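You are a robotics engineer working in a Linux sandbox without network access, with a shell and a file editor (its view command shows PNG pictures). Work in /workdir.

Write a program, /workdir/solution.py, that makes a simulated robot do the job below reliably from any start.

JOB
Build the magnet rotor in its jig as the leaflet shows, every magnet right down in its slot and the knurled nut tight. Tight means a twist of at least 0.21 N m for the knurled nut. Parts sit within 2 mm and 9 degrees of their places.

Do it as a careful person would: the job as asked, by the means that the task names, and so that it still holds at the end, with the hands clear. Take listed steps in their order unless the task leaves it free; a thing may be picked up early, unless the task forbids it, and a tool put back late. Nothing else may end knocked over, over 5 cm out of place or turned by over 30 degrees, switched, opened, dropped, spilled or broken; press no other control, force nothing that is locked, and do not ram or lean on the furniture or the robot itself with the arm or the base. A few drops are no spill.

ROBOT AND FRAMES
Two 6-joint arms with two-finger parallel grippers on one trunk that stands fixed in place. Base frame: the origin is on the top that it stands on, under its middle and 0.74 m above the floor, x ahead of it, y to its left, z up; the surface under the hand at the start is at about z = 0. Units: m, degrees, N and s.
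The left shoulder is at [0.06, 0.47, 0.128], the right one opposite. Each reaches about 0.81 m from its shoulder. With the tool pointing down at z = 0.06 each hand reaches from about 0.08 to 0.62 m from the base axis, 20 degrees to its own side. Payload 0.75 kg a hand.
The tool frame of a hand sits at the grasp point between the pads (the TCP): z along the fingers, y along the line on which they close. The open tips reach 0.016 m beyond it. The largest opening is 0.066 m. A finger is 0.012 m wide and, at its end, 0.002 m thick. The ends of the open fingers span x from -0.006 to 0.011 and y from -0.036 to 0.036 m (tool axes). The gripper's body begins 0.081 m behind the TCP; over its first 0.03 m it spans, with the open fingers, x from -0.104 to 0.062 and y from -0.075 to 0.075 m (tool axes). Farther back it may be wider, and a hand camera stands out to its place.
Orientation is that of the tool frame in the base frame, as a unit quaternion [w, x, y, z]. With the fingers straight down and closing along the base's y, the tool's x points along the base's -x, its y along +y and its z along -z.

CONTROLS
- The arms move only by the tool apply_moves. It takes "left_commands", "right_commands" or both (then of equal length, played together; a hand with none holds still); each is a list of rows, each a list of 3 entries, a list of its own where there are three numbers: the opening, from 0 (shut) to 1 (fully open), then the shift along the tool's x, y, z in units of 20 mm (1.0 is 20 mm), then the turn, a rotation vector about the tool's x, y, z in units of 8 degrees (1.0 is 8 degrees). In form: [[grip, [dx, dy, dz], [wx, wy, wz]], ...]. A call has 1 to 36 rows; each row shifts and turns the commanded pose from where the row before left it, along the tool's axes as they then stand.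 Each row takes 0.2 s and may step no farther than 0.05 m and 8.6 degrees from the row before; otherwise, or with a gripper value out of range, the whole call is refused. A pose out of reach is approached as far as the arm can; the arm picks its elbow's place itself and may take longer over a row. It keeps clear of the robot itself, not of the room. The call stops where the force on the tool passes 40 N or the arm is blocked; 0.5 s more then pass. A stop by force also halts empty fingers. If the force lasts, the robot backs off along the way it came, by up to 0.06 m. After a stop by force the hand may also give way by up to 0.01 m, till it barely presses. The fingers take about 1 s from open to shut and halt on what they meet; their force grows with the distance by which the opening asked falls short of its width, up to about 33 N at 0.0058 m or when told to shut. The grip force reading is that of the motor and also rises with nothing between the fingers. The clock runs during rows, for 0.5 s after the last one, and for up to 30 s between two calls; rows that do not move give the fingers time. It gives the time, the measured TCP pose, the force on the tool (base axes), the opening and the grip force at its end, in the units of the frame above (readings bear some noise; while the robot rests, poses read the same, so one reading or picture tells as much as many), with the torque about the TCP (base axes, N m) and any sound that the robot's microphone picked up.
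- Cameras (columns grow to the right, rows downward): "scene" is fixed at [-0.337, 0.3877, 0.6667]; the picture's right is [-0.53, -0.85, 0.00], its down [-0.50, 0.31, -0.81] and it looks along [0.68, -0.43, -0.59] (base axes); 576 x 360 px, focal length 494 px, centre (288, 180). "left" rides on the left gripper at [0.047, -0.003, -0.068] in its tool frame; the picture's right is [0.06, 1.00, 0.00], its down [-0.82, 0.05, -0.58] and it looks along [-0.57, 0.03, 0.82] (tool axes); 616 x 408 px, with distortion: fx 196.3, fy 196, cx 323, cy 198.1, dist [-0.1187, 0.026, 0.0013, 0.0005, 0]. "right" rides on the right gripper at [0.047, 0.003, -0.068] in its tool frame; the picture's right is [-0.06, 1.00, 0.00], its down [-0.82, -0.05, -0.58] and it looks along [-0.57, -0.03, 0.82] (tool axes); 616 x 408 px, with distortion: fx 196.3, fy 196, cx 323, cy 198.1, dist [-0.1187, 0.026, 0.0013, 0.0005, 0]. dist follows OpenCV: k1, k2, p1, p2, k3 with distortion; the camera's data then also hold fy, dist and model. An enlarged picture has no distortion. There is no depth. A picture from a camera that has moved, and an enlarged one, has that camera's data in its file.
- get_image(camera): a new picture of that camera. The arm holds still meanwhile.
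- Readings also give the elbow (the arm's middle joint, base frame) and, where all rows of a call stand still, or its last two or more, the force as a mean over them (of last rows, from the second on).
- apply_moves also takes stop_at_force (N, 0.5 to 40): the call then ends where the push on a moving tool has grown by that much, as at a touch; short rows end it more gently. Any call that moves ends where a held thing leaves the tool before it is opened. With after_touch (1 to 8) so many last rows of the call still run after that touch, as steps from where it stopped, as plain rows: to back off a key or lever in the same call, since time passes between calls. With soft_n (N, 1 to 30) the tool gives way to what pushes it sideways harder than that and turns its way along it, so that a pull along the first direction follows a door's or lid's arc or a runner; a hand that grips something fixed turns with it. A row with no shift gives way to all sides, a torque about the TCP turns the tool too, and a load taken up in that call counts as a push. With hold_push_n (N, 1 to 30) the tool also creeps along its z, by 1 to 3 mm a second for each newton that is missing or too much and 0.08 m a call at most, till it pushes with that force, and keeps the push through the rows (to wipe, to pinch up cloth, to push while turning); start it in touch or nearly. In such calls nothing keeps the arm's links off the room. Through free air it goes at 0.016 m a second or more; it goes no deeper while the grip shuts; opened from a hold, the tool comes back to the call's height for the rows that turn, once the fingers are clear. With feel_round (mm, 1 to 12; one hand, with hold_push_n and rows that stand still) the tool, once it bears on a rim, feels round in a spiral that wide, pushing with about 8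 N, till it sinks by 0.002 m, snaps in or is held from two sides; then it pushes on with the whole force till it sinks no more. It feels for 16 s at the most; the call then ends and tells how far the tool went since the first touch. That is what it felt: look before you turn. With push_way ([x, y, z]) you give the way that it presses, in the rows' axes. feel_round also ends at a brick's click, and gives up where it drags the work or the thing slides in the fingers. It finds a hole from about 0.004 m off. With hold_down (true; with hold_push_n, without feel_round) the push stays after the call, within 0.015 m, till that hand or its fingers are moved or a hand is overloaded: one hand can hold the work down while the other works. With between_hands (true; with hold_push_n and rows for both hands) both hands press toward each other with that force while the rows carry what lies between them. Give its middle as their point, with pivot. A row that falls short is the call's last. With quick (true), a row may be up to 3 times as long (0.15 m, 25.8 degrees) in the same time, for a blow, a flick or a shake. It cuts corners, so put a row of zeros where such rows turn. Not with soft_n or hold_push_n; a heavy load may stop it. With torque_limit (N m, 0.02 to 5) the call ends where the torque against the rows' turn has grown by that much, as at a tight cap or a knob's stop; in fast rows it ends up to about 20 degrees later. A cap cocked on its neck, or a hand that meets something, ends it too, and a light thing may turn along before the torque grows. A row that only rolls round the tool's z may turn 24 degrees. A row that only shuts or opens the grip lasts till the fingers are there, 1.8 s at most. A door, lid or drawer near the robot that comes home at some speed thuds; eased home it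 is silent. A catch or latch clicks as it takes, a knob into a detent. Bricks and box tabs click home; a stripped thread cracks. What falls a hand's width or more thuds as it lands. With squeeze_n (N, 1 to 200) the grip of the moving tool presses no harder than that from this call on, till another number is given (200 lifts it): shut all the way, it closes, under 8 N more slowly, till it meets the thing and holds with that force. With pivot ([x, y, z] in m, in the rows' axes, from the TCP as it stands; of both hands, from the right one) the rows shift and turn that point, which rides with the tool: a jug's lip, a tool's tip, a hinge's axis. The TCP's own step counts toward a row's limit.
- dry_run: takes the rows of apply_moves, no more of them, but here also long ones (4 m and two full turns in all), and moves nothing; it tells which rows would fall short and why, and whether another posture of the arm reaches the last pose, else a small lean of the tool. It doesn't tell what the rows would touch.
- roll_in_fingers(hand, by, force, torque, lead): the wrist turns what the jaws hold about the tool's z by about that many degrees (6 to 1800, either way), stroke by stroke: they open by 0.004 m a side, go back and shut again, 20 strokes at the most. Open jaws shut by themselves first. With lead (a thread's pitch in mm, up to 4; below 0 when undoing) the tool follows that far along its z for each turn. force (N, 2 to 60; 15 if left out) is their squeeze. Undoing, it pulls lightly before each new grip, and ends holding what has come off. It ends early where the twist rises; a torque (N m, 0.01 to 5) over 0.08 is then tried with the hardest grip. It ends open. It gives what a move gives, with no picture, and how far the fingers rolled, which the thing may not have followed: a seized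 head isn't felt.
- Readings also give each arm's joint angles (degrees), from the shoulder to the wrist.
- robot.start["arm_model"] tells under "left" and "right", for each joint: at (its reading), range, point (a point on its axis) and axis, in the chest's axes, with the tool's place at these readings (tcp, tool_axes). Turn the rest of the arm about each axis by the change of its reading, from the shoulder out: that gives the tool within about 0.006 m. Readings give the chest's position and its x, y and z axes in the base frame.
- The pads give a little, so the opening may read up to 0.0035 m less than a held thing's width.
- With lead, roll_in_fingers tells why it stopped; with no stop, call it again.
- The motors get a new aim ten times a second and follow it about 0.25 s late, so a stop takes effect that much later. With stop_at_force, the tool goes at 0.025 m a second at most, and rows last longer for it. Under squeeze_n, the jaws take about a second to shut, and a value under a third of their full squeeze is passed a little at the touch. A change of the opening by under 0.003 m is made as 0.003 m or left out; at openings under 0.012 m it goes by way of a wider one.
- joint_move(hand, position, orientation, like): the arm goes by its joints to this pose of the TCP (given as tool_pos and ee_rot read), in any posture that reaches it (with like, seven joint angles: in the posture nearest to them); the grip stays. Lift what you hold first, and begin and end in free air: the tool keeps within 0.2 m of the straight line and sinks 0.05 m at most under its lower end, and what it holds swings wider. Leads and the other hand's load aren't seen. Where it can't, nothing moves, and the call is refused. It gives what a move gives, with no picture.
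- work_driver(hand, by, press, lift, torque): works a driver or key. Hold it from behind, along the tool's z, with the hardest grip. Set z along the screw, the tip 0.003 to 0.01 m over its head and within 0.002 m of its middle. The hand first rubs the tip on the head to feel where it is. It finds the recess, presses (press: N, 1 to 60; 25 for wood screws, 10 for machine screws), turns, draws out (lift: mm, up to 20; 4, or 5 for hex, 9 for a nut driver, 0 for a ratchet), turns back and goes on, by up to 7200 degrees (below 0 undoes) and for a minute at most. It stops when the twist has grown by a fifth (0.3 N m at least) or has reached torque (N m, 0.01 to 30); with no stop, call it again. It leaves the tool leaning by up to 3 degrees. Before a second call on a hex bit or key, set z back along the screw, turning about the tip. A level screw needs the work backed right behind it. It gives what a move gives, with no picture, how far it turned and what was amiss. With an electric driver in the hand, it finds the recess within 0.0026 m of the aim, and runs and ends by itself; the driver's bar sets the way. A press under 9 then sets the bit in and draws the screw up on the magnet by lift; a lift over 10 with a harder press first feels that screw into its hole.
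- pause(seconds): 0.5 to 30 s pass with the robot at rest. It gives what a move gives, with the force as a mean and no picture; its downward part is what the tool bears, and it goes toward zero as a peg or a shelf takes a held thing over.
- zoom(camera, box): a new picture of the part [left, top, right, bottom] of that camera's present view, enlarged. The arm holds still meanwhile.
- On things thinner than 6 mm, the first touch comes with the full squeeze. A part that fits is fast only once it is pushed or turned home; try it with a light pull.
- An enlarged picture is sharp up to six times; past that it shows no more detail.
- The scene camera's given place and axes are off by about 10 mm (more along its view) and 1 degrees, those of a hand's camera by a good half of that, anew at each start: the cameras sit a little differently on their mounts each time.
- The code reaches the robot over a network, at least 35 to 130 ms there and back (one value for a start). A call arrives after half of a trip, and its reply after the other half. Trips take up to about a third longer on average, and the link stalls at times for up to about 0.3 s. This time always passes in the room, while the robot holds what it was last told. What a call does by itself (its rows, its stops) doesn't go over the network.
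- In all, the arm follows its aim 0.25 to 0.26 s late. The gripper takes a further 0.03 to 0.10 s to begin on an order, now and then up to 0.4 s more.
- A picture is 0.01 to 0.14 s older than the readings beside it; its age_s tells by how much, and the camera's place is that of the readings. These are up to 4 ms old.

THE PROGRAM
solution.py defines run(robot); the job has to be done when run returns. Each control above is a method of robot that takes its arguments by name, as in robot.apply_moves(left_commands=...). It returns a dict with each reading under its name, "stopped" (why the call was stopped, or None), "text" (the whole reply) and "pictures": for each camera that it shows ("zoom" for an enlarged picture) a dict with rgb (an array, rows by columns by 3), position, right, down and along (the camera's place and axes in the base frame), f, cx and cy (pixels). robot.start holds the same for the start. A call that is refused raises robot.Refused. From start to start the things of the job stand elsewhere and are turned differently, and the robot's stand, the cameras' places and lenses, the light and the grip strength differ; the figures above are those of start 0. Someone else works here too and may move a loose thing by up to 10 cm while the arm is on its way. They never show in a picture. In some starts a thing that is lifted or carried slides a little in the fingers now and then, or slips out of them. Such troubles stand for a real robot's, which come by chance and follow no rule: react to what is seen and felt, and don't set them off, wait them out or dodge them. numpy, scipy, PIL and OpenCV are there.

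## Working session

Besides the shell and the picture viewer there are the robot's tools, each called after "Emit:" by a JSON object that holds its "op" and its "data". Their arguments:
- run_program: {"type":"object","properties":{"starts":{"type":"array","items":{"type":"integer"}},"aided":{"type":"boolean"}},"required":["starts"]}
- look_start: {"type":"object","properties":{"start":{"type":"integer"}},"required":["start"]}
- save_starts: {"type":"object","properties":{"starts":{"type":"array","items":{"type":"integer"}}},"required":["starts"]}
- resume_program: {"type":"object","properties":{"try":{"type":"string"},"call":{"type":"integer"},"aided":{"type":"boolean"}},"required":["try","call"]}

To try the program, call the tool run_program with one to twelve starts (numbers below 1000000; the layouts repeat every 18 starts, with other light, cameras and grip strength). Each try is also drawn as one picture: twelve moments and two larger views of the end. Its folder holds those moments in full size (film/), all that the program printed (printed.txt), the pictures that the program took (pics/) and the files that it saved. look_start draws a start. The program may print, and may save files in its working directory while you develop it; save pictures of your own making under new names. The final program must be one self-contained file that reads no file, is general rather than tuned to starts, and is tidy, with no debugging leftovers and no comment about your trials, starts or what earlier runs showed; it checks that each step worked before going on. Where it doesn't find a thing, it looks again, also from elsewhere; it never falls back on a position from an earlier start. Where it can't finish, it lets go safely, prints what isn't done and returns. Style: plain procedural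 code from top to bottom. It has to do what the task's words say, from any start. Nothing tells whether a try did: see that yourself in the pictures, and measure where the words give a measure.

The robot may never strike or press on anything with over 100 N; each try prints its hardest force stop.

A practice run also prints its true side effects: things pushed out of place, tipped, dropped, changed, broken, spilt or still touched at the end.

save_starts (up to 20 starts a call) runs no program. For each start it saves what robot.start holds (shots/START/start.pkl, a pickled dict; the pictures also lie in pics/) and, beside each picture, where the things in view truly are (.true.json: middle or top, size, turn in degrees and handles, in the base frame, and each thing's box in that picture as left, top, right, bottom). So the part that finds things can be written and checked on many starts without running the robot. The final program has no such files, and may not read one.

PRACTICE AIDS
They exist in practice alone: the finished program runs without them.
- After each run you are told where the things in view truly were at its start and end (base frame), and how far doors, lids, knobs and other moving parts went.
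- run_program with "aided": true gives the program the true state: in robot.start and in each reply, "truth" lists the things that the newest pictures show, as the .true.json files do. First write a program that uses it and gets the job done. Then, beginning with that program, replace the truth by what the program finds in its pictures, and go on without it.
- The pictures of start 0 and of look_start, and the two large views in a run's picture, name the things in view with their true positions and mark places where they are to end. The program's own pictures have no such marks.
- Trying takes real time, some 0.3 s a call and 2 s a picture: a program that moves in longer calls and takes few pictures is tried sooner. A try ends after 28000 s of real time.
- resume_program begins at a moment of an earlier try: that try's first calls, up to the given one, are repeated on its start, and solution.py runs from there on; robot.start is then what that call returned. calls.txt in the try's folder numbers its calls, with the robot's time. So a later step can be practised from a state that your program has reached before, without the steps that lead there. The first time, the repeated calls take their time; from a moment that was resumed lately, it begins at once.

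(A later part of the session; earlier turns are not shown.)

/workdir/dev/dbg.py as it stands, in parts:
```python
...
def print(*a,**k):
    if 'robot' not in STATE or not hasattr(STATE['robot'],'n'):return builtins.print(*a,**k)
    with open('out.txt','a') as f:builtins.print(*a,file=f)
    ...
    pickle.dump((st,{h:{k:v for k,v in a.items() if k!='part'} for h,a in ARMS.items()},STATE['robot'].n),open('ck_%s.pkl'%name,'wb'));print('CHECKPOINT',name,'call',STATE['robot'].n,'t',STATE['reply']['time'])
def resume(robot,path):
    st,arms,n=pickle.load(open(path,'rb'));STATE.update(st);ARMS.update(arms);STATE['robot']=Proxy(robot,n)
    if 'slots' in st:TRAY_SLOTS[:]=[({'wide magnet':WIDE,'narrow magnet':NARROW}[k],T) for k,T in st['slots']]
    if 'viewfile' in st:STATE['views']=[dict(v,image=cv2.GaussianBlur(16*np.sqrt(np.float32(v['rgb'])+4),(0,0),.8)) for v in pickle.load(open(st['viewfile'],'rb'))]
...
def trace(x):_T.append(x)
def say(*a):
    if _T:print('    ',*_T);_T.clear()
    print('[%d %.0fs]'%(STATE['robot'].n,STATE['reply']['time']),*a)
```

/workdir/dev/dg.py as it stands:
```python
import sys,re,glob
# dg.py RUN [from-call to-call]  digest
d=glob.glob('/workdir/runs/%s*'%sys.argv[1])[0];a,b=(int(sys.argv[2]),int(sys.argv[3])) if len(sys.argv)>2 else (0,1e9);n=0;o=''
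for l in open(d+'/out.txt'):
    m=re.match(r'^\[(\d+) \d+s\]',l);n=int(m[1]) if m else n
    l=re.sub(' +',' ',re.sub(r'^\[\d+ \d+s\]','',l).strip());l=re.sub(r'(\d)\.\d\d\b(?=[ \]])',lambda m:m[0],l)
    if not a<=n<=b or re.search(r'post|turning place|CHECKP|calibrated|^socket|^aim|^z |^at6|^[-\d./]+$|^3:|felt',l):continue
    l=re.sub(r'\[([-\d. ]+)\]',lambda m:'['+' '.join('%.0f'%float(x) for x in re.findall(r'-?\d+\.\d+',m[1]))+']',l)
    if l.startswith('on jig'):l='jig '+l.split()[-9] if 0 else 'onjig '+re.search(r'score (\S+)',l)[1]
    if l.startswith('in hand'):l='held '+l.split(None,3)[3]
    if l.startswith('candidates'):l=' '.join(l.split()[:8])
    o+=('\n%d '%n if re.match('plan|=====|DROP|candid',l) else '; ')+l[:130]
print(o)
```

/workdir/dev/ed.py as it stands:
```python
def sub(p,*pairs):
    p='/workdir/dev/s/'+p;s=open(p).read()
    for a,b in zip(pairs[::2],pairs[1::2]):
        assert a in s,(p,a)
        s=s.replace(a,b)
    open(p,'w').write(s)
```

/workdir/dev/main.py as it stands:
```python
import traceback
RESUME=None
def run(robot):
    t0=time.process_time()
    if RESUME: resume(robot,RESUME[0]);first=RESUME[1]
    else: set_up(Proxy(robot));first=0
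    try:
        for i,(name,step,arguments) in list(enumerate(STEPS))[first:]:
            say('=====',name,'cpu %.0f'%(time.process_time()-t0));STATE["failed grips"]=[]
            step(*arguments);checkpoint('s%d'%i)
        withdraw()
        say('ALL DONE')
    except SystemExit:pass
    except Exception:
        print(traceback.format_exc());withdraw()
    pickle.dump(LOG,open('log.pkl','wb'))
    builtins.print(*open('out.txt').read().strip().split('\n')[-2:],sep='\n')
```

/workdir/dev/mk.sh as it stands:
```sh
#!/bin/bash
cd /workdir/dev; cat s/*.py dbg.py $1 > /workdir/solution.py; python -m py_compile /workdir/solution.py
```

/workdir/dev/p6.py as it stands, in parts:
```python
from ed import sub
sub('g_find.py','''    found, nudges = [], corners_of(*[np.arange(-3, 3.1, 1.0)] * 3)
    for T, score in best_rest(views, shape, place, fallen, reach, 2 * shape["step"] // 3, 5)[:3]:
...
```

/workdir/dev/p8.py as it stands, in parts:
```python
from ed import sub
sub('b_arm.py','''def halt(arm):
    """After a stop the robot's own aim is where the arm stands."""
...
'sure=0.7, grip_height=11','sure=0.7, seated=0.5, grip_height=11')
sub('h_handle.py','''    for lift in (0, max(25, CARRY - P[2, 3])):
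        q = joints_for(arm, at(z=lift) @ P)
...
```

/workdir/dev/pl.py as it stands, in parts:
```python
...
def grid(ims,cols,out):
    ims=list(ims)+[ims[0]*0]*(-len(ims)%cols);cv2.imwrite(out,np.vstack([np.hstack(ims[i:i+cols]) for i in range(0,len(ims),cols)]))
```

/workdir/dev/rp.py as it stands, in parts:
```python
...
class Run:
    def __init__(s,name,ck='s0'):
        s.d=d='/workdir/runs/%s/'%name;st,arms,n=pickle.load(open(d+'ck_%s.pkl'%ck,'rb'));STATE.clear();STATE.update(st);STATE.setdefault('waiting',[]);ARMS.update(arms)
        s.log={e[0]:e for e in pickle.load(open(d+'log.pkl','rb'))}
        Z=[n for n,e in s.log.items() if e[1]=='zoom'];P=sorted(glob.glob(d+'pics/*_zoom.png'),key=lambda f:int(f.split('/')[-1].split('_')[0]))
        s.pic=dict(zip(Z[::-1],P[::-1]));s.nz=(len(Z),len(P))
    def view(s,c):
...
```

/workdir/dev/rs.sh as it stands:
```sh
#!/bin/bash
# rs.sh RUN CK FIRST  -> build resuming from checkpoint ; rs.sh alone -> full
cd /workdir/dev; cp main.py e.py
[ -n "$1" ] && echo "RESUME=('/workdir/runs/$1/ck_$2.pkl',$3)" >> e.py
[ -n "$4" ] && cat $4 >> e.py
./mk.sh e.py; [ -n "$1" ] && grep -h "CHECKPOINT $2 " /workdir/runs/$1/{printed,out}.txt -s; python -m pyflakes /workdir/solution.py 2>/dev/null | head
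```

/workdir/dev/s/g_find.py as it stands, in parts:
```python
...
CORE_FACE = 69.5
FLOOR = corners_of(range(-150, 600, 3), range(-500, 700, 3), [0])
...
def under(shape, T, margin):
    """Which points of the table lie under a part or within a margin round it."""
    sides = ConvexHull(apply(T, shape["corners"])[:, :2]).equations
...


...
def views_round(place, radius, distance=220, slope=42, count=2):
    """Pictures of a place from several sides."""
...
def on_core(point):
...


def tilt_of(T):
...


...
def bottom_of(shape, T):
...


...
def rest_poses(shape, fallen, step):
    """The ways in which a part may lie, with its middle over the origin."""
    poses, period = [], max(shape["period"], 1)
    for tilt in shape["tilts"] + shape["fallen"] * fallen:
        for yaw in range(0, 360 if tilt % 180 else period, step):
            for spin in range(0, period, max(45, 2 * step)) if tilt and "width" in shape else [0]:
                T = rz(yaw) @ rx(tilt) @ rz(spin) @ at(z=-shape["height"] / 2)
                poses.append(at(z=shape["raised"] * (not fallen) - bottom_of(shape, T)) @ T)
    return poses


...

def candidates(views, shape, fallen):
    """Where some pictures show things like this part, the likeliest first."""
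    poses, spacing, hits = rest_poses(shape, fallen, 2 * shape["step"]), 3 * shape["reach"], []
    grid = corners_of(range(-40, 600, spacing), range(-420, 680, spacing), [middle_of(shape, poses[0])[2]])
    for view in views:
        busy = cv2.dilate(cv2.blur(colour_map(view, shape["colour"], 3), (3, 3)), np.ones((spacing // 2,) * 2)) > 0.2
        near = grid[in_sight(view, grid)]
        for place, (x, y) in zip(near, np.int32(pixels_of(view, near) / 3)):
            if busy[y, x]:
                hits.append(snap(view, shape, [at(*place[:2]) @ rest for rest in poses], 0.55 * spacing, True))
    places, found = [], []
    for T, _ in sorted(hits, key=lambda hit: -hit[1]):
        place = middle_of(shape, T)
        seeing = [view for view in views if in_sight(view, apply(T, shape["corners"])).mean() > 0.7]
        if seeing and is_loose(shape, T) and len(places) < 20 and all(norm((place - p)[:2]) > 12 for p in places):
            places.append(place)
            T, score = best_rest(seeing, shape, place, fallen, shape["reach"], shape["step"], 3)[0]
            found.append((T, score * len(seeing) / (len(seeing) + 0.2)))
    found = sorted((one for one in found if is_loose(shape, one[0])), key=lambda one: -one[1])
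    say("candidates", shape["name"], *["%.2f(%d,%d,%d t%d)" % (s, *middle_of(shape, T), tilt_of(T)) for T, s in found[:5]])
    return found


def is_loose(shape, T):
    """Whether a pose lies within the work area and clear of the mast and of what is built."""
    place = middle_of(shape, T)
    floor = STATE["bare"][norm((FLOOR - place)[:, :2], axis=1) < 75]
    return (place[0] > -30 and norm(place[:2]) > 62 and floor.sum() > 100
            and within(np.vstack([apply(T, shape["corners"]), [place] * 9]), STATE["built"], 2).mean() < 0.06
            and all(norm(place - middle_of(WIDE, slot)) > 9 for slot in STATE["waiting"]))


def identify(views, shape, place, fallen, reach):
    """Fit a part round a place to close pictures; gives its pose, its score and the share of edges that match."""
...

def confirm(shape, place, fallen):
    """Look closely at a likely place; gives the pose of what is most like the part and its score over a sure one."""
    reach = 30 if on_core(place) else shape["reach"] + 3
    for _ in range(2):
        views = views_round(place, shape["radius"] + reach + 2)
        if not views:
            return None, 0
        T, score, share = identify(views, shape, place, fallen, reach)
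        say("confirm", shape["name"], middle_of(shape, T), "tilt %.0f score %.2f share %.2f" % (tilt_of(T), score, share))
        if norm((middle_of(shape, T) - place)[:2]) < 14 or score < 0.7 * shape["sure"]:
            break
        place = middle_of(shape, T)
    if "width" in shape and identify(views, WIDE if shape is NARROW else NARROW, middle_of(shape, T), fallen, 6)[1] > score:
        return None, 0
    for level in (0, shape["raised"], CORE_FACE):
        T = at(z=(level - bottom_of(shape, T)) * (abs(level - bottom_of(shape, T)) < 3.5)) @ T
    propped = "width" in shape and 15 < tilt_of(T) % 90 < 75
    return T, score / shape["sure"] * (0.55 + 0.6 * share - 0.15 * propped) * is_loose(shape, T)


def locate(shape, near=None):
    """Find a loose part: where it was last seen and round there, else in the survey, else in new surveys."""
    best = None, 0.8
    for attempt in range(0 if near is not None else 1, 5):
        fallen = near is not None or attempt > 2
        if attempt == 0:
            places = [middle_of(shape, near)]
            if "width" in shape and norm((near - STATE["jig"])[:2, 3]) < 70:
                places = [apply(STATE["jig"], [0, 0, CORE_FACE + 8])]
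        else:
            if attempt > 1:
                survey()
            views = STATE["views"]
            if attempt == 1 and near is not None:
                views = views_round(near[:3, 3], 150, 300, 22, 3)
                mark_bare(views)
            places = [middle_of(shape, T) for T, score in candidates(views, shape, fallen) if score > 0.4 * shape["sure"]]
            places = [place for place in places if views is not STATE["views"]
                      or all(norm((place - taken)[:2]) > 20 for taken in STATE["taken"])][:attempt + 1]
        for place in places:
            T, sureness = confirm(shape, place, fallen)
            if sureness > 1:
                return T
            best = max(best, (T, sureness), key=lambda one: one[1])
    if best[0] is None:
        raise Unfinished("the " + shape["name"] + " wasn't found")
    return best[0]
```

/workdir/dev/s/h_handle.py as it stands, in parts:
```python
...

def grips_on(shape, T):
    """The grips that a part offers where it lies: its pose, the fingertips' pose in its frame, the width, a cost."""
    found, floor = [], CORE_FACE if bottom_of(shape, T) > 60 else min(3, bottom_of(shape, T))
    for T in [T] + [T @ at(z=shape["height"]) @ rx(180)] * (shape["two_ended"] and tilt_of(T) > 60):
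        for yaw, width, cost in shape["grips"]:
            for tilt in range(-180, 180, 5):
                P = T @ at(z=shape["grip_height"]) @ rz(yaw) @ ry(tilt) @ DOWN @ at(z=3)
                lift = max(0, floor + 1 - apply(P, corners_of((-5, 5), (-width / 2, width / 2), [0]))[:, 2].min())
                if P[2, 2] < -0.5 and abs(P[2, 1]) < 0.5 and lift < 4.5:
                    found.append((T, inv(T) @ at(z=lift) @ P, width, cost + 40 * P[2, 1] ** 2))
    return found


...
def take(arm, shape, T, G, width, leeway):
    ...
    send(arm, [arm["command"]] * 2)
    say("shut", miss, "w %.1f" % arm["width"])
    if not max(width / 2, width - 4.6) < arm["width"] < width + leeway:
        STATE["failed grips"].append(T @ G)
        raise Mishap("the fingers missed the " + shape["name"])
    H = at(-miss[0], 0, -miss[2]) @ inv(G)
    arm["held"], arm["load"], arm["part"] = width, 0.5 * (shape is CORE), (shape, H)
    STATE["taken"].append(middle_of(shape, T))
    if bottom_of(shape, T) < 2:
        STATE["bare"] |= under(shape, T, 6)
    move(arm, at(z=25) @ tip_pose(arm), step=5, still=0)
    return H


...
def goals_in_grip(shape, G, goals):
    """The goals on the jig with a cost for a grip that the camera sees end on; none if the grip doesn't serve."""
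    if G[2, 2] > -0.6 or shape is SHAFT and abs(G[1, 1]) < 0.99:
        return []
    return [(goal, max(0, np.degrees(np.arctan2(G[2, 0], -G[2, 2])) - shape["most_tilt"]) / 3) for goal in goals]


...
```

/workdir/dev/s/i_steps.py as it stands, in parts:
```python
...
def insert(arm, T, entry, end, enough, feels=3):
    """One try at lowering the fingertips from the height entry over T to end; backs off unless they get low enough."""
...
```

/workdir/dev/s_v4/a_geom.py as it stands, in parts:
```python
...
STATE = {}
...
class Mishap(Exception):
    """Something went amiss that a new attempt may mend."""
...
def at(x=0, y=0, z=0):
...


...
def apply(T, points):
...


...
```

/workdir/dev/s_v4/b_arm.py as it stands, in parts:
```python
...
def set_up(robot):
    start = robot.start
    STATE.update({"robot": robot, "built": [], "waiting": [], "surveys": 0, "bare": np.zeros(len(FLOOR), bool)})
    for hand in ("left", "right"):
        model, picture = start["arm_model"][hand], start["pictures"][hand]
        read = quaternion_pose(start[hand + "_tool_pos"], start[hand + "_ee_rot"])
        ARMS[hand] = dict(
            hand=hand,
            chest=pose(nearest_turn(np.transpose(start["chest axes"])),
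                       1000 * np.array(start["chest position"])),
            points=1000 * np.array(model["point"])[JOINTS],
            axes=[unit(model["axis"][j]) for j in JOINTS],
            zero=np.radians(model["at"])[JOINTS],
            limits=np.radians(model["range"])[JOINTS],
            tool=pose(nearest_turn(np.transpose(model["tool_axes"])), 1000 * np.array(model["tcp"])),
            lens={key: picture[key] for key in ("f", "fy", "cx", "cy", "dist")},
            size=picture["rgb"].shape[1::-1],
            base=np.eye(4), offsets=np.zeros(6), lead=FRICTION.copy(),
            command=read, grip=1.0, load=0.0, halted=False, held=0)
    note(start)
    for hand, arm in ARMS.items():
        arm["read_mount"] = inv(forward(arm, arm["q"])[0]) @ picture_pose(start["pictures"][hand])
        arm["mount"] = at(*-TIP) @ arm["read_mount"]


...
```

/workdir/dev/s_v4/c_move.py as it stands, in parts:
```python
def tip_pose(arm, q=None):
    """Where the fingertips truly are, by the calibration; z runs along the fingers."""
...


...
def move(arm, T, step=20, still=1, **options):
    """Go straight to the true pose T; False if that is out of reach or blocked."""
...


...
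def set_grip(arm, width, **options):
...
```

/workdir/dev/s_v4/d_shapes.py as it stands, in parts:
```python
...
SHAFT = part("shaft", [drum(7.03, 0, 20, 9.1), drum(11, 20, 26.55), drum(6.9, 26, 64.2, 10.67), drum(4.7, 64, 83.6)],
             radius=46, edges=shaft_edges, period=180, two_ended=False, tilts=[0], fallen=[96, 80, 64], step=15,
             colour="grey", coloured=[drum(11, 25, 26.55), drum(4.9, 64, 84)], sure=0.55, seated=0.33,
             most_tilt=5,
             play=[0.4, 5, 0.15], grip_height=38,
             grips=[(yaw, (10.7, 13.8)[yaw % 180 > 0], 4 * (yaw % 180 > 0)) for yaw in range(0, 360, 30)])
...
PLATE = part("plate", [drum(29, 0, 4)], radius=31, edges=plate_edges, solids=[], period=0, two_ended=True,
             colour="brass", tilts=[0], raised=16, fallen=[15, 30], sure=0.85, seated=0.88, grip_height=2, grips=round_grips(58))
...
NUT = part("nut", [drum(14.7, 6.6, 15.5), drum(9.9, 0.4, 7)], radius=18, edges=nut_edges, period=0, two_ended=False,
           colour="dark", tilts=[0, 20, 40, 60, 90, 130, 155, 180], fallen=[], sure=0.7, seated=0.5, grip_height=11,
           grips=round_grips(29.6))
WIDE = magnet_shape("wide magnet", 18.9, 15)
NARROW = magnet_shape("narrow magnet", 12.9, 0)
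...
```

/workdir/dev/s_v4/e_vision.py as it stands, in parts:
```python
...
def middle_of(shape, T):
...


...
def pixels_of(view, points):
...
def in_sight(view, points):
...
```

View /workdir/m1.png

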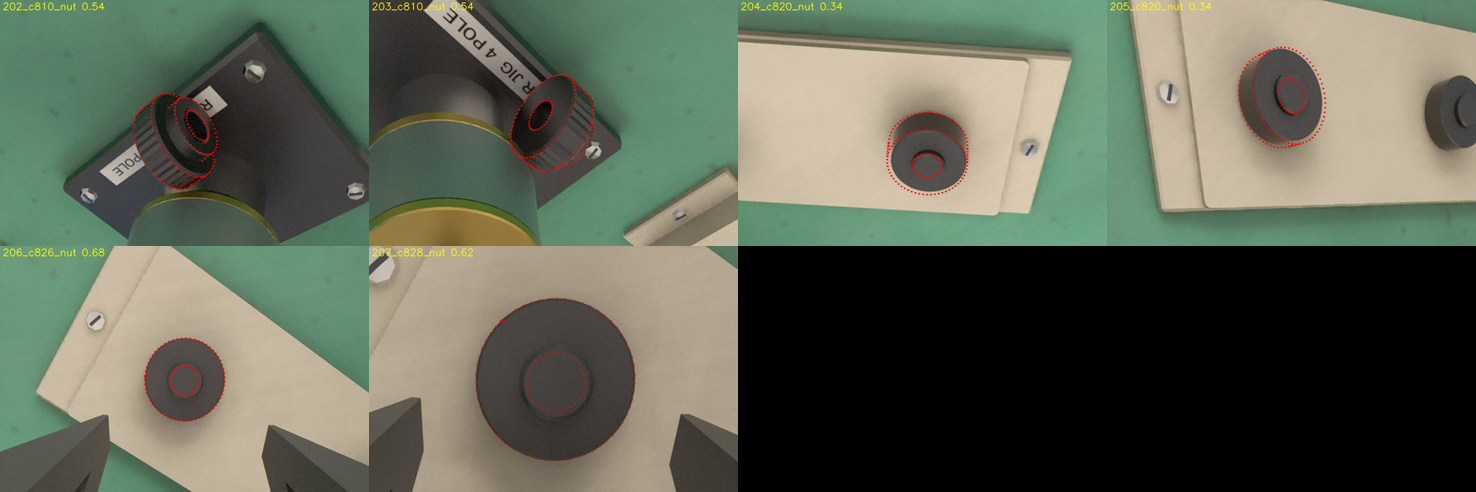

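```bash
cd /workdir/dev; python - <<'E'
from ed import sub
sub('b_arm.py','''    STATE.update({"robot": robot, "built": [], "waiting": [], "surveys": 0, "bare": np.zeros(len(FLOOR), bool)})''',
'''    STATE.update(robot=robot, built=[], waiting=[], rests=[], surveys=0, bare=np.zeros(len(FLOOR), bool))''')
sub('g_find.py',
'''        for yaw in range(0, 360 if tilt % 180 else period, step):
            for spin in range(0, period, max(45, 2 * step)) if tilt and "width" in shape else [0]:
''','''        lying = tilt and "width" in shape
        for yaw in range(0, 180, step // 2) if lying and tilt == 90 else range(0, 360 if tilt % 180 else period, step):
            for spin in range(0, 180, 45 if step < 30 else 90) if lying else [0]:
''',
'''def candidates(views, shape, fallen):
    """Where some pictures show things like this part, the likeliest first."""
''','''def nearness(place, near):
    """A factor for how likely a part is to have got to a place from where it was last seen."""
    return 1 if near is None else np.clip(1.2 - norm((place - near[:3, 3])[:2]) / 550, 0.75, 1)


def candidates(views, shape, fallen, near):
    """Where some pictures show things like this part, the likeliest first."""
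''',
'''    for T, _ in sorted(hits, key=lambda hit: -hit[1]):''','''    for T, _ in sorted(hits, key=lambda hit: -hit[1] * nearness(hit[0][:3, 3], near)):''',
'''            found.append((T, score * len(seeing) / (len(seeing) + 0.2)))''','''            found.append((T, score * nearness(place, near) * len(seeing) / (len(seeing) + 0.2)))''',
'''        near = grid[in_sight(view, grid)]
        for place, (x, y) in zip(near, np.int32(pixels_of(view, near) / 3)):''','''        seen = grid[in_sight(view, grid)]
        for place, (x, y) in zip(seen, np.int32(pixels_of(view, seen) / 3)):''',
'''    """Whether a pose lies within the work area and clear of the mast and of what is built."""''',
'''    """Whether a pose lies within the work area, clear of the mast, of what is built and of the plates' rests."""''',
'''            and all(norm(place - middle_of(WIDE, slot)) > 9 for slot in STATE["waiting"]))''',
'''            and all(norm(place - middle_of(WIDE, slot)) > 9 for slot in STATE["waiting"])
            and (shape is PLATE or all(norm((place - rest)[:2]) > 16 for rest in STATE["rests"])))''',
'''    reach = 30 if on_core(place) else shape["reach"] + 3
    for _ in range(2):
        views = views_round(place, shape["radius"] + reach + 2)
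        if not views:
            return None, 0
        T, score, share = identify(views, shape, place, fallen, reach)
''','''    reach, best = 30 if on_core(place) else shape["reach"] + 3, (None, 0)
    for _ in range(2):
        views = views_round(place, shape["radius"] + reach + 2)
        if not views:
            break
        T, score, share = identify(views, shape, place, fallen, reach)
''',
'''        if norm((middle_of(shape, T) - place)[:2]) < 14 or score < 0.7 * shape["sure"]:
            break
        place = middle_of(shape, T)
    if "width" in shape and identify(views, WIDE if shape is NARROW else NARROW, middle_of(shape, T), fallen, 6)[1] > score:
        return None, 0
    for level in (0, shape["raised"], CORE_FACE):
        T = at(z=(level - bottom_of(shape, T)) * (abs(level - bottom_of(shape, T)) < 3.5)) @ T
    propped = "width" in shape and 15 < tilt_of(T) % 90 < 75
    return T, score / shape["sure"] * (0.55 + 0.6 * share - 0.15 * propped) * is_loose(shape, T)
''','''        away, place = norm((middle_of(shape, T) - place)[:2]), middle_of(shape, T)
        if "width" in shape and identify(views, WIDE if shape is NARROW else NARROW, place, fallen, 6)[1] > score:
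            share = 0
        for level in (0, shape["raised"], CORE_FACE):
            T = at(z=(level - bottom_of(shape, T)) * (abs(level - bottom_of(shape, T)) < 3.5)) @ T
        best = max(best, (T, sureness_of(shape, T, score, share)), key=lambda one: one[1])
        if away < 14 or score < 0.7 * shape["sure"] or best[1] > 1.25:
            break
    return best
''',
'''def confirm(shape, place, fallen):
    """Look closely at a likely place; gives the pose of what is most like the part and its score over a sure one."""''',
'''def sureness_of(shape, T, score, share):
    """How good a find is, 1 for a sure one; a dark part scores less on the jig's dark base."""
    propped = "width" in shape and 15 < tilt_of(T) % 90 < 75
    on_base = (abs(apply(inv(STATE["jig"]), middle_of(shape, T))[:2]) < [52, 37]).all() and 4 < bottom_of(shape, T) < 11
    sure = shape["sure"] * (0.68 if on_base and shape["colour"] == "dark" else 1)
    return score / sure * (0.55 + 0.6 * share - 0.15 * propped) * is_loose(shape, T)


def confirm(shape, place, fallen):
    """Look closely at a likely place; gives the pose of what is most like the part and its sureness."""''',
'''            places = [middle_of(shape, T) for T, score in candidates(views, shape, fallen) if score > 0.4 * shape["sure"]]
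''','''            found = candidates(views, shape, fallen, near)
            places = [middle_of(shape, T) for T, score in found if score > 0.4 * shape["sure"]]
''',
'''            T, sureness = confirm(shape, place, fallen)
''','''            T, sureness = confirm(shape, place, fallen)
            sureness *= nearness(place, near) if "width" in shape else 1
''')
sub('h_handle.py',
'''    found, floor = [], CORE_FACE if bottom_of(shape, T) > 60 else min(3, bottom_of(shape, T))
''','''    found, floor = [], 3 if on_rest(shape, T) else bottom_of(shape, T)
''',
'''def grips_on(shape, T):''','''def on_rest(shape, T):
    return shape is PLATE and bottom_of(shape, T) > 11


def grips_on(shape, T):''',
'''    if bottom_of(shape, T) < 2:
        STATE["bare"] |= under(shape, T, 6)
''','''    if bottom_of(shape, T) < 2:
        STATE["bare"] |= under(shape, T, 6)
    if on_rest(shape, T):
        STATE["rests"].append(middle_of(shape, T))
''',
'''    """The goals on the jig with a cost for a grip that the camera sees end on; none if the grip doesn't serve."""
    if G[2, 2] > -0.6 or shape is SHAFT and abs(G[1, 1]) < 0.99:
        return []
    return [(goal, max(0, np.degrees(np.arctan2(G[2, 0], -G[2, 2])) - shape["most_tilt"]) / 3) for goal in goals]
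''','''    """The goals on the jig with a cost for a grip that is seen end on or leans far; none if it doesn't serve."""
    if G[2, 2] > -0.6 or shape is SHAFT and abs(G[1, 1]) < 0.99:
        return []
    tilt = np.degrees(np.arctan2(G[2, 0], -G[2, 2]))
    return [(goal, max(0, tilt - shape["most_tilt"]) / 3 + max(0, abs(tilt) - 40) * 0.7) for goal in goals]
''')
E
sed -i "s/STATE.setdefault('waiting',\[\])/STATE.setdefault('waiting',[]);STATE.setdefault('rests',[])/" rp.py; sed -i "s/def resume(robot,path):/def resume(robot,path):\n    STATE['rests']=[]/" dbg.py; cat lib.py; cat > t49.py <<'E'
from rp import *
import time
for run,ck,cs,shape,near,P in (('060_start305','m22_0',range(510,521),NARROW,(285,50),(307,-36)),('060_start290','m14_0',range(318,329),WIDE,(261,62),(292,105)),('060_start296','m14_0',range(317,324),WIDE,(330,-20),(319,-20)),('060_start291','s6',range(811,817),NUT,(252,127),(236,120)),('060_start290','m22_0',range(976,986),NARROW,(258,102),(354,-36))):
    R=Run(run,ck);STATE['rests']=[np.array([337,357,0]),np.array([337,270,0])]*(shape is NUT)
    if shape is not NUT:STATE['waiting']=STATE['waiting'][1:]
    V=[R.view(c) for c in cs if R.log[c][1]=='zoom'][-3:];t=time.time()
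    f=candidates(V,shape,True,at(*near));print(run,len(V),P,'%.0fs'%(time.time()-t),*["%.2f(%d,%d,%d t%d)" % (s, *middle_of(shape, T), tilt_of(T)) for T, s in f[:5]])
E
python t49.py
```

```text
import glob,os
_d=os.path.dirname(os.path.abspath(__file__))
exec(''.join(open(f).read() for f in sorted(glob.glob(_d+'/s/*.py'))+[_d+'/dbg.py']))
from ml import montageTraceback (most recent call last):
  File "/workdir/dev/t49.py", line 7, in <module>
    f=candidates(V,shape,True,at(*near));print(run,len(V),P,'%.0fs'%(time.time()-t),*["%.2f(%d,%d,%d t%d)" % (s, *middle_of(shape, T), tilt_of(T)) for T, s in f[:5]])
  File "<string>", line 1082, in candidates
  File "<string>", line 1840, in say
KeyError: 'robot'
```

```bash
cd /workdir/dev; sed -i "s/^def say(\*a):/def say(*a):\n    if 'robot' not in STATE:return/" dbg.py; python t49.py
```

```text
060_start305 3 (307, -36) 12s 0.61(270,-208,12 t30) 0.60(302,-30,11 t0) 0.60(304,-27,14 t0) 0.60(265,-260,12 t30) 0.59(345,222,14 t30)
060_start290 3 (292, 105) 8s 0.87(292,104,0 t90) 0.69(244,179,16 t60) 0.66(450,100,19 t30) 0.61(447,101,16 t30) 0.53(457,-107,27 t60)
060_start296 3 (319, -20) 8s 0.67(320,-15,12 t60) 0.60(523,-104,33 t30) 0.59(516,27,30 t30) 0.59(568,-152,26 t30) 0.53(257,94,27 t30)
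060_start291 3 (236, 120) 8s 0.40(237,206,16 t90) 0.39(502,54,18 t40) 0.38(480,47,33 t40) 0.38(80,366,12 t40) 0.36(500,1,18 t40)
060_start290 3 (354, -36) 10s 0.79(354,-38,3 t90) 0.60(193,92,29 t0) 0.59(459,-110,27 t30) 0.59(242,181,13 t60) 0.58(193,94,28 t0)
```

```bash
cd /workdir/dev; python - <<'E'
from ed import sub
sub('g_find.py','''                places = [apply(STATE["jig"], [0, 0, CORE_FACE + 8])]''','''                places.insert(0, apply(STATE["jig"], [0, 0, CORE_FACE + 8]))''')
E
awk '/===== the upper plate/,/===== the nut/' /workdir/runs/060_start290/out.txt | grep -v "call " | cut -c1-200; python md.py 060_start290 'plate_held' 4 0.6
```

```text
[1169 2295s] ===== the upper plate cpu 328
[1169 2295s] candidates plate 1.03(301,357,18 t0) 0.98(301,356,15 t0) 0.91(300,360,21 t0) 0.51(479,-64,21 t0) 0.47(480,-56,18 t0)
[1175 2313s] confirm plate [301.01 357.12  18.11] tilt 0 score 1.27 share 0.94
[1175 2313s] plan plate left True cost 1.0 w 58.0 [ -0.01  -0.01 -90.00 301.01 357.12  15.01] [ -0.00  -0.00 -179.85 234.32  98.96  68.50]
     at6 0.6
[1186 2331s] shut [  0.90   0.29   1.87] w 57.2
     1.42/1.36/1.34
[1191 2340s] in hand plate 0.87 [  0.06  -0.69   0.00  -0.34  -0.01   0.12]
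     aim 0.5,0.9 aim 0.1,0.2 21:-0.1,-0.4,-0.3 17:0.4,-1.5,0.3 12:0.2,-0.4,0.4 6:0.6,-0.3,0.1 -1:1.3,-0.9,4.0
[1203 2370s] felt [  1.70  -1.33   3.02]
[1203 2370s] peck BLOCKED
     1.43/1.38/1.35
[1209 2378s] in hand plate 0.94 [  0.10  -0.31   0.01  -0.02   0.02  -0.03]
     aim 0.3,0.0 21:0.1,-1.1,-1.2 17:0.4,-1.8,1.3 12:0.6,-1.9,0.6 6:1.1,-1.6,2.1 -1:1.4,-1.4,4.0
[1218 2405s] felt [  0.91  -1.41   2.97]
[1218 2405s] peck BLOCKED
     1.41/1.37/1.34
[1224 2413s] in hand plate 0.92 [  0.03  -0.07   0.02  -0.18  -0.00   0.05]
     aim -0.8,0.2 aim -0.0,0.8 aim 0.3,0.5 21:-0.8,0.3,-0.7 17:-0.2,0.6,-0.3 12:0.1,0.3,-1.7 6:0.3,-0.3,-0.4 -1:1.1,-0.8,3.8
[1239 2446s] felt [ -2.99  -1.21   3.17]
[1239 2446s] peck BLOCKED
     1.41/1.35/1.33
[1245 2454s] in hand plate 0.90 [  0.03  -0.22   0.01  -0.02   0.01  -0.03]
     aim -0.1,0.5 aim -0.3,-0.7 aim -0.7,0.0 aim 0.1,-0.7 21:0.4,-0.8,-3.7 17:-0.1,-0.8,-1.6 12:0.2,-0.5,-1.9 6:0.1,0.0,-2.5 -1:1.0,-0.5,4.3
[1263 2490s] felt [ -2.05  -0.88   1.91]
[1263 2490s] peck ok
     z -0.5
[1271 2503s] on jig plate score 1.13 share 0.76 [  0.17   0.07  -0.00   0.12  -0.15   0.08]
[1271 2503s] ===== the nut cpu 335
5
```

View /workdir/m1.png

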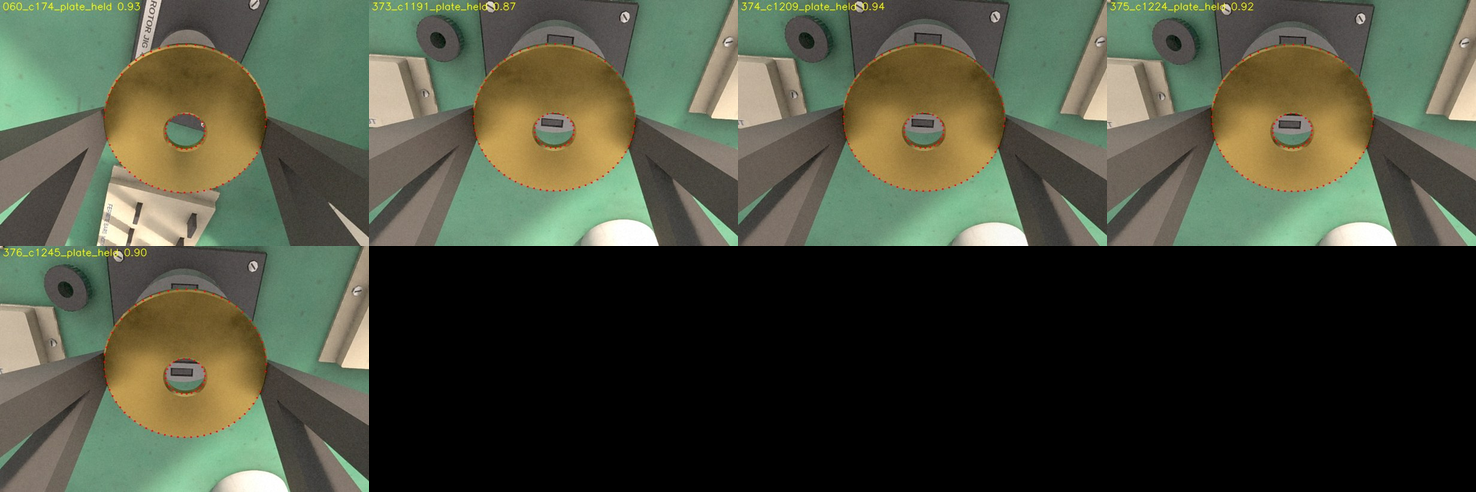

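```bash
cd /workdir/dev; grep -B3 "held thing left" /workdir/runs/0[3-6]*/out.txt | grep -v "^--" | sed 's/.workdir.runs.//; s/.out.txt//' | cut -c1-150 | grep -v "at6"
```

```text
046_start217-[618 1290s] nut grip [  0.33  -0.45  -0.17] q5 29 w 28.8
046_start217-[632 1302s] undo -16(88) [2.2, -4.8, 9.4] -8:-0.18/-16(92) -8:-0.24/-16(93) -8:-0.28/-15(93) -8:-0.18/-15(93) -8:-0.13/-15(93) -8:-0.09/-
046_start217-[637 1310s] nut grip [ -0.38   0.35  -0.62] q5 29 w 28.8
046_start217:  [call 672 apply_moves stopped: stopped in row 6 (left hand): the held thing left the tool; the commanded pose is now the measured one]
051_start220-[712 1285s] nut grip [  2.09   0.42  -1.75] q5 148 w 28.5
051_start220-[713 1296s] turned 229 height 80.1 True [-0.07, 0.15, 0.09]
051_start220-[718 1310s] nut grip [ -4.09  -8.32   3.40] q5 149 w 27.5
051_start220:  [call 719 apply_moves stopped: stopped in row 8 (left hand): the held thing left the tool; the commanded pose is now the measured one]
051_start220-[736 1360s] turned 229 height 78.0 True [0.5, 0.21, 0.05]
051_start220-  [call 740 apply_moves stopped: stopped in row 9 (left hand): the force on the tool passed its limit at 40 N (the readings are from afte
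051_start220-[741 1373s] nut grip [  5.74   9.87   6.98] q5 147 w 26.9
051_start220:  [call 742 apply_moves stopped: stopped in row 5 (left hand): the held thing left the tool; the commanded pose is now the measured one]
057_start267-[140 264s] shut [ -0.41   0.25  -0.90] w 9.8
057_start267-[141 266s] post [-124.95 -58.27 -72.14  39.00 -71.48 269.46]
057_start267:  [call 142 apply_moves stopped: stopped in row 4 (left hand): the held thing left the tool; the commanded pose is now the measured one]
058_start273-  [call 631 apply_moves stopped: stopped in row 10 (left hand): it sank and bears again, or is held from two sides; the commanded pose is
058_start273-[631 1352s] felt [ -0.68  -0.17   9.30]
058_start273-[631 1352s] peck BLOCKED
058_start273:  [call 632 apply_moves stopped: stopped in row 14 (left hand): the held thing left the tool; the commanded pose is now the measured one]
059_start290-[280 527s] plan wide magnet right True cost 16.9 w 18.9 [ -0.03 -40.00  -0.10 295.65 -102.79  25.70] [ -0.05 -40.00  -0.14 251.17  99.27 
059_start290-[291 544s] shut [  1.70   0.17   0.93] w 16.3
059_start290:  [call 292 apply_moves stopped: stopped in row 6 (right hand): the held thing left the tool; the commanded pose is now the measured one]
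059_start291-[364 696s] post [-132.41 -48.19 -76.45 101.78 -46.60 274.16]
059_start291-     socket 0.97 -1.4,-0.4,0.1,0.8 socket 0.91 -1.4,-1.1,0.5,2.5 1.03/1.00/1.01
059_start291-[371 709s] in hand wide magnet 0.40 [  1.31  -5.99   0.78   0.38  -0.59   0.92]
059_start291:  [call 383 apply_moves stopped: stopped in row 10 (left hand): the held thing left the tool; the commanded pose is now the measured one]
060_start299-[302 573s] plan wide magnet right True cost 11.9 w 18.9 [  0.10 -25.00   0.47 342.84 -151.14  25.28] [  0.12 -25.00   0.54 298.56  51.74 
060_start299-[313 590s] shut [  0.34   0.04   0.64] w 18.0
060_start299:  [call 314 apply_moves stopped: stopped in row 6 (right hand): the held thing left the tool; the commanded pose is now the measured one]
```

```bash
cd /workdir/dev; python dg.py 058_start273 590 700 | cut -c1-900; cat > x9.py <<'E'
import random
_fetch=fetch;_count={};_R=[]
def fetch(shape,T,hands,goals):
    arm,H,goal=_fetch(shape,T,hands,goals)
    if not _R:
        R=random.Random(str(STATE['reply']));_R.append(R)
        _R.append({(R.choice(['shaft','core','plate']),1),('wide magnet',R.choice([1,2,3,4])),('narrow magnet',R.choice([1,2,3,4])),R.choice([('nut',1),('nut',1),('plate',2)])})
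    k=_count[shape['name']]=_count.get(shape['name'],0)+1
    if (shape['name'],k) in _R[1]:
        u=_R[0].choice([0,20,45,80])
        if u:move(arm,at(z=u)@tip_pose(arm),still=0)
        say('DROP',shape['name'],u,tip_pose(arm)[:3,3])
        arm['held']=0;set_grip(arm,arm['width']+6)
        arm['held']=arm['load']=0;STATE['last seen']=at(*tip_pose(arm)[:2,3])
        raise Mishap('the part left the fingers (test)')
    return arm,H,goal
E
./rs.sh "" "" "" x9.py
```

```text
; confirm core [131 199 30] tilt 90 score 0.74 share 0.89; confirm core [130 199 29] tilt 90 score 0.76 share 0.73
600 candidates core 0.70(129,197,30 t90) 0.63(128,200,27 t90) 0.62(131,201,25 t90); confirm core [130 200 30] tilt 90 score 0.78 share 0.86
604 plan core left True cost 4.9 w 58.0 [3 -55 -3 125 200 27] [-32 24 102 270 98 59]; shut [1 0 -0] w 57.7; held 0.99 [1 -0 -1 0 -0 -0]; [call 629 apply_moves stopped: stopped in row 10 (left hand): it sank and bears again, or is held from two sides; the commanded po; [call 630 apply_moves stopped: stopped in row 10 (left hand): it sank and bears again, or is held from two sides; the commanded po; [call 631 apply_moves stopped: stopped in row 10 (left hand): it sank and bears again, or is held from two sides; the commanded po; peck BLOCKED; [call 632 apply_moves stopped: stopped in row 14 (left hand): the held thing left the tool; the commanded pose is now the measured; Trying again: the part left the fingers; onjig 0.80; ALL DONE
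```

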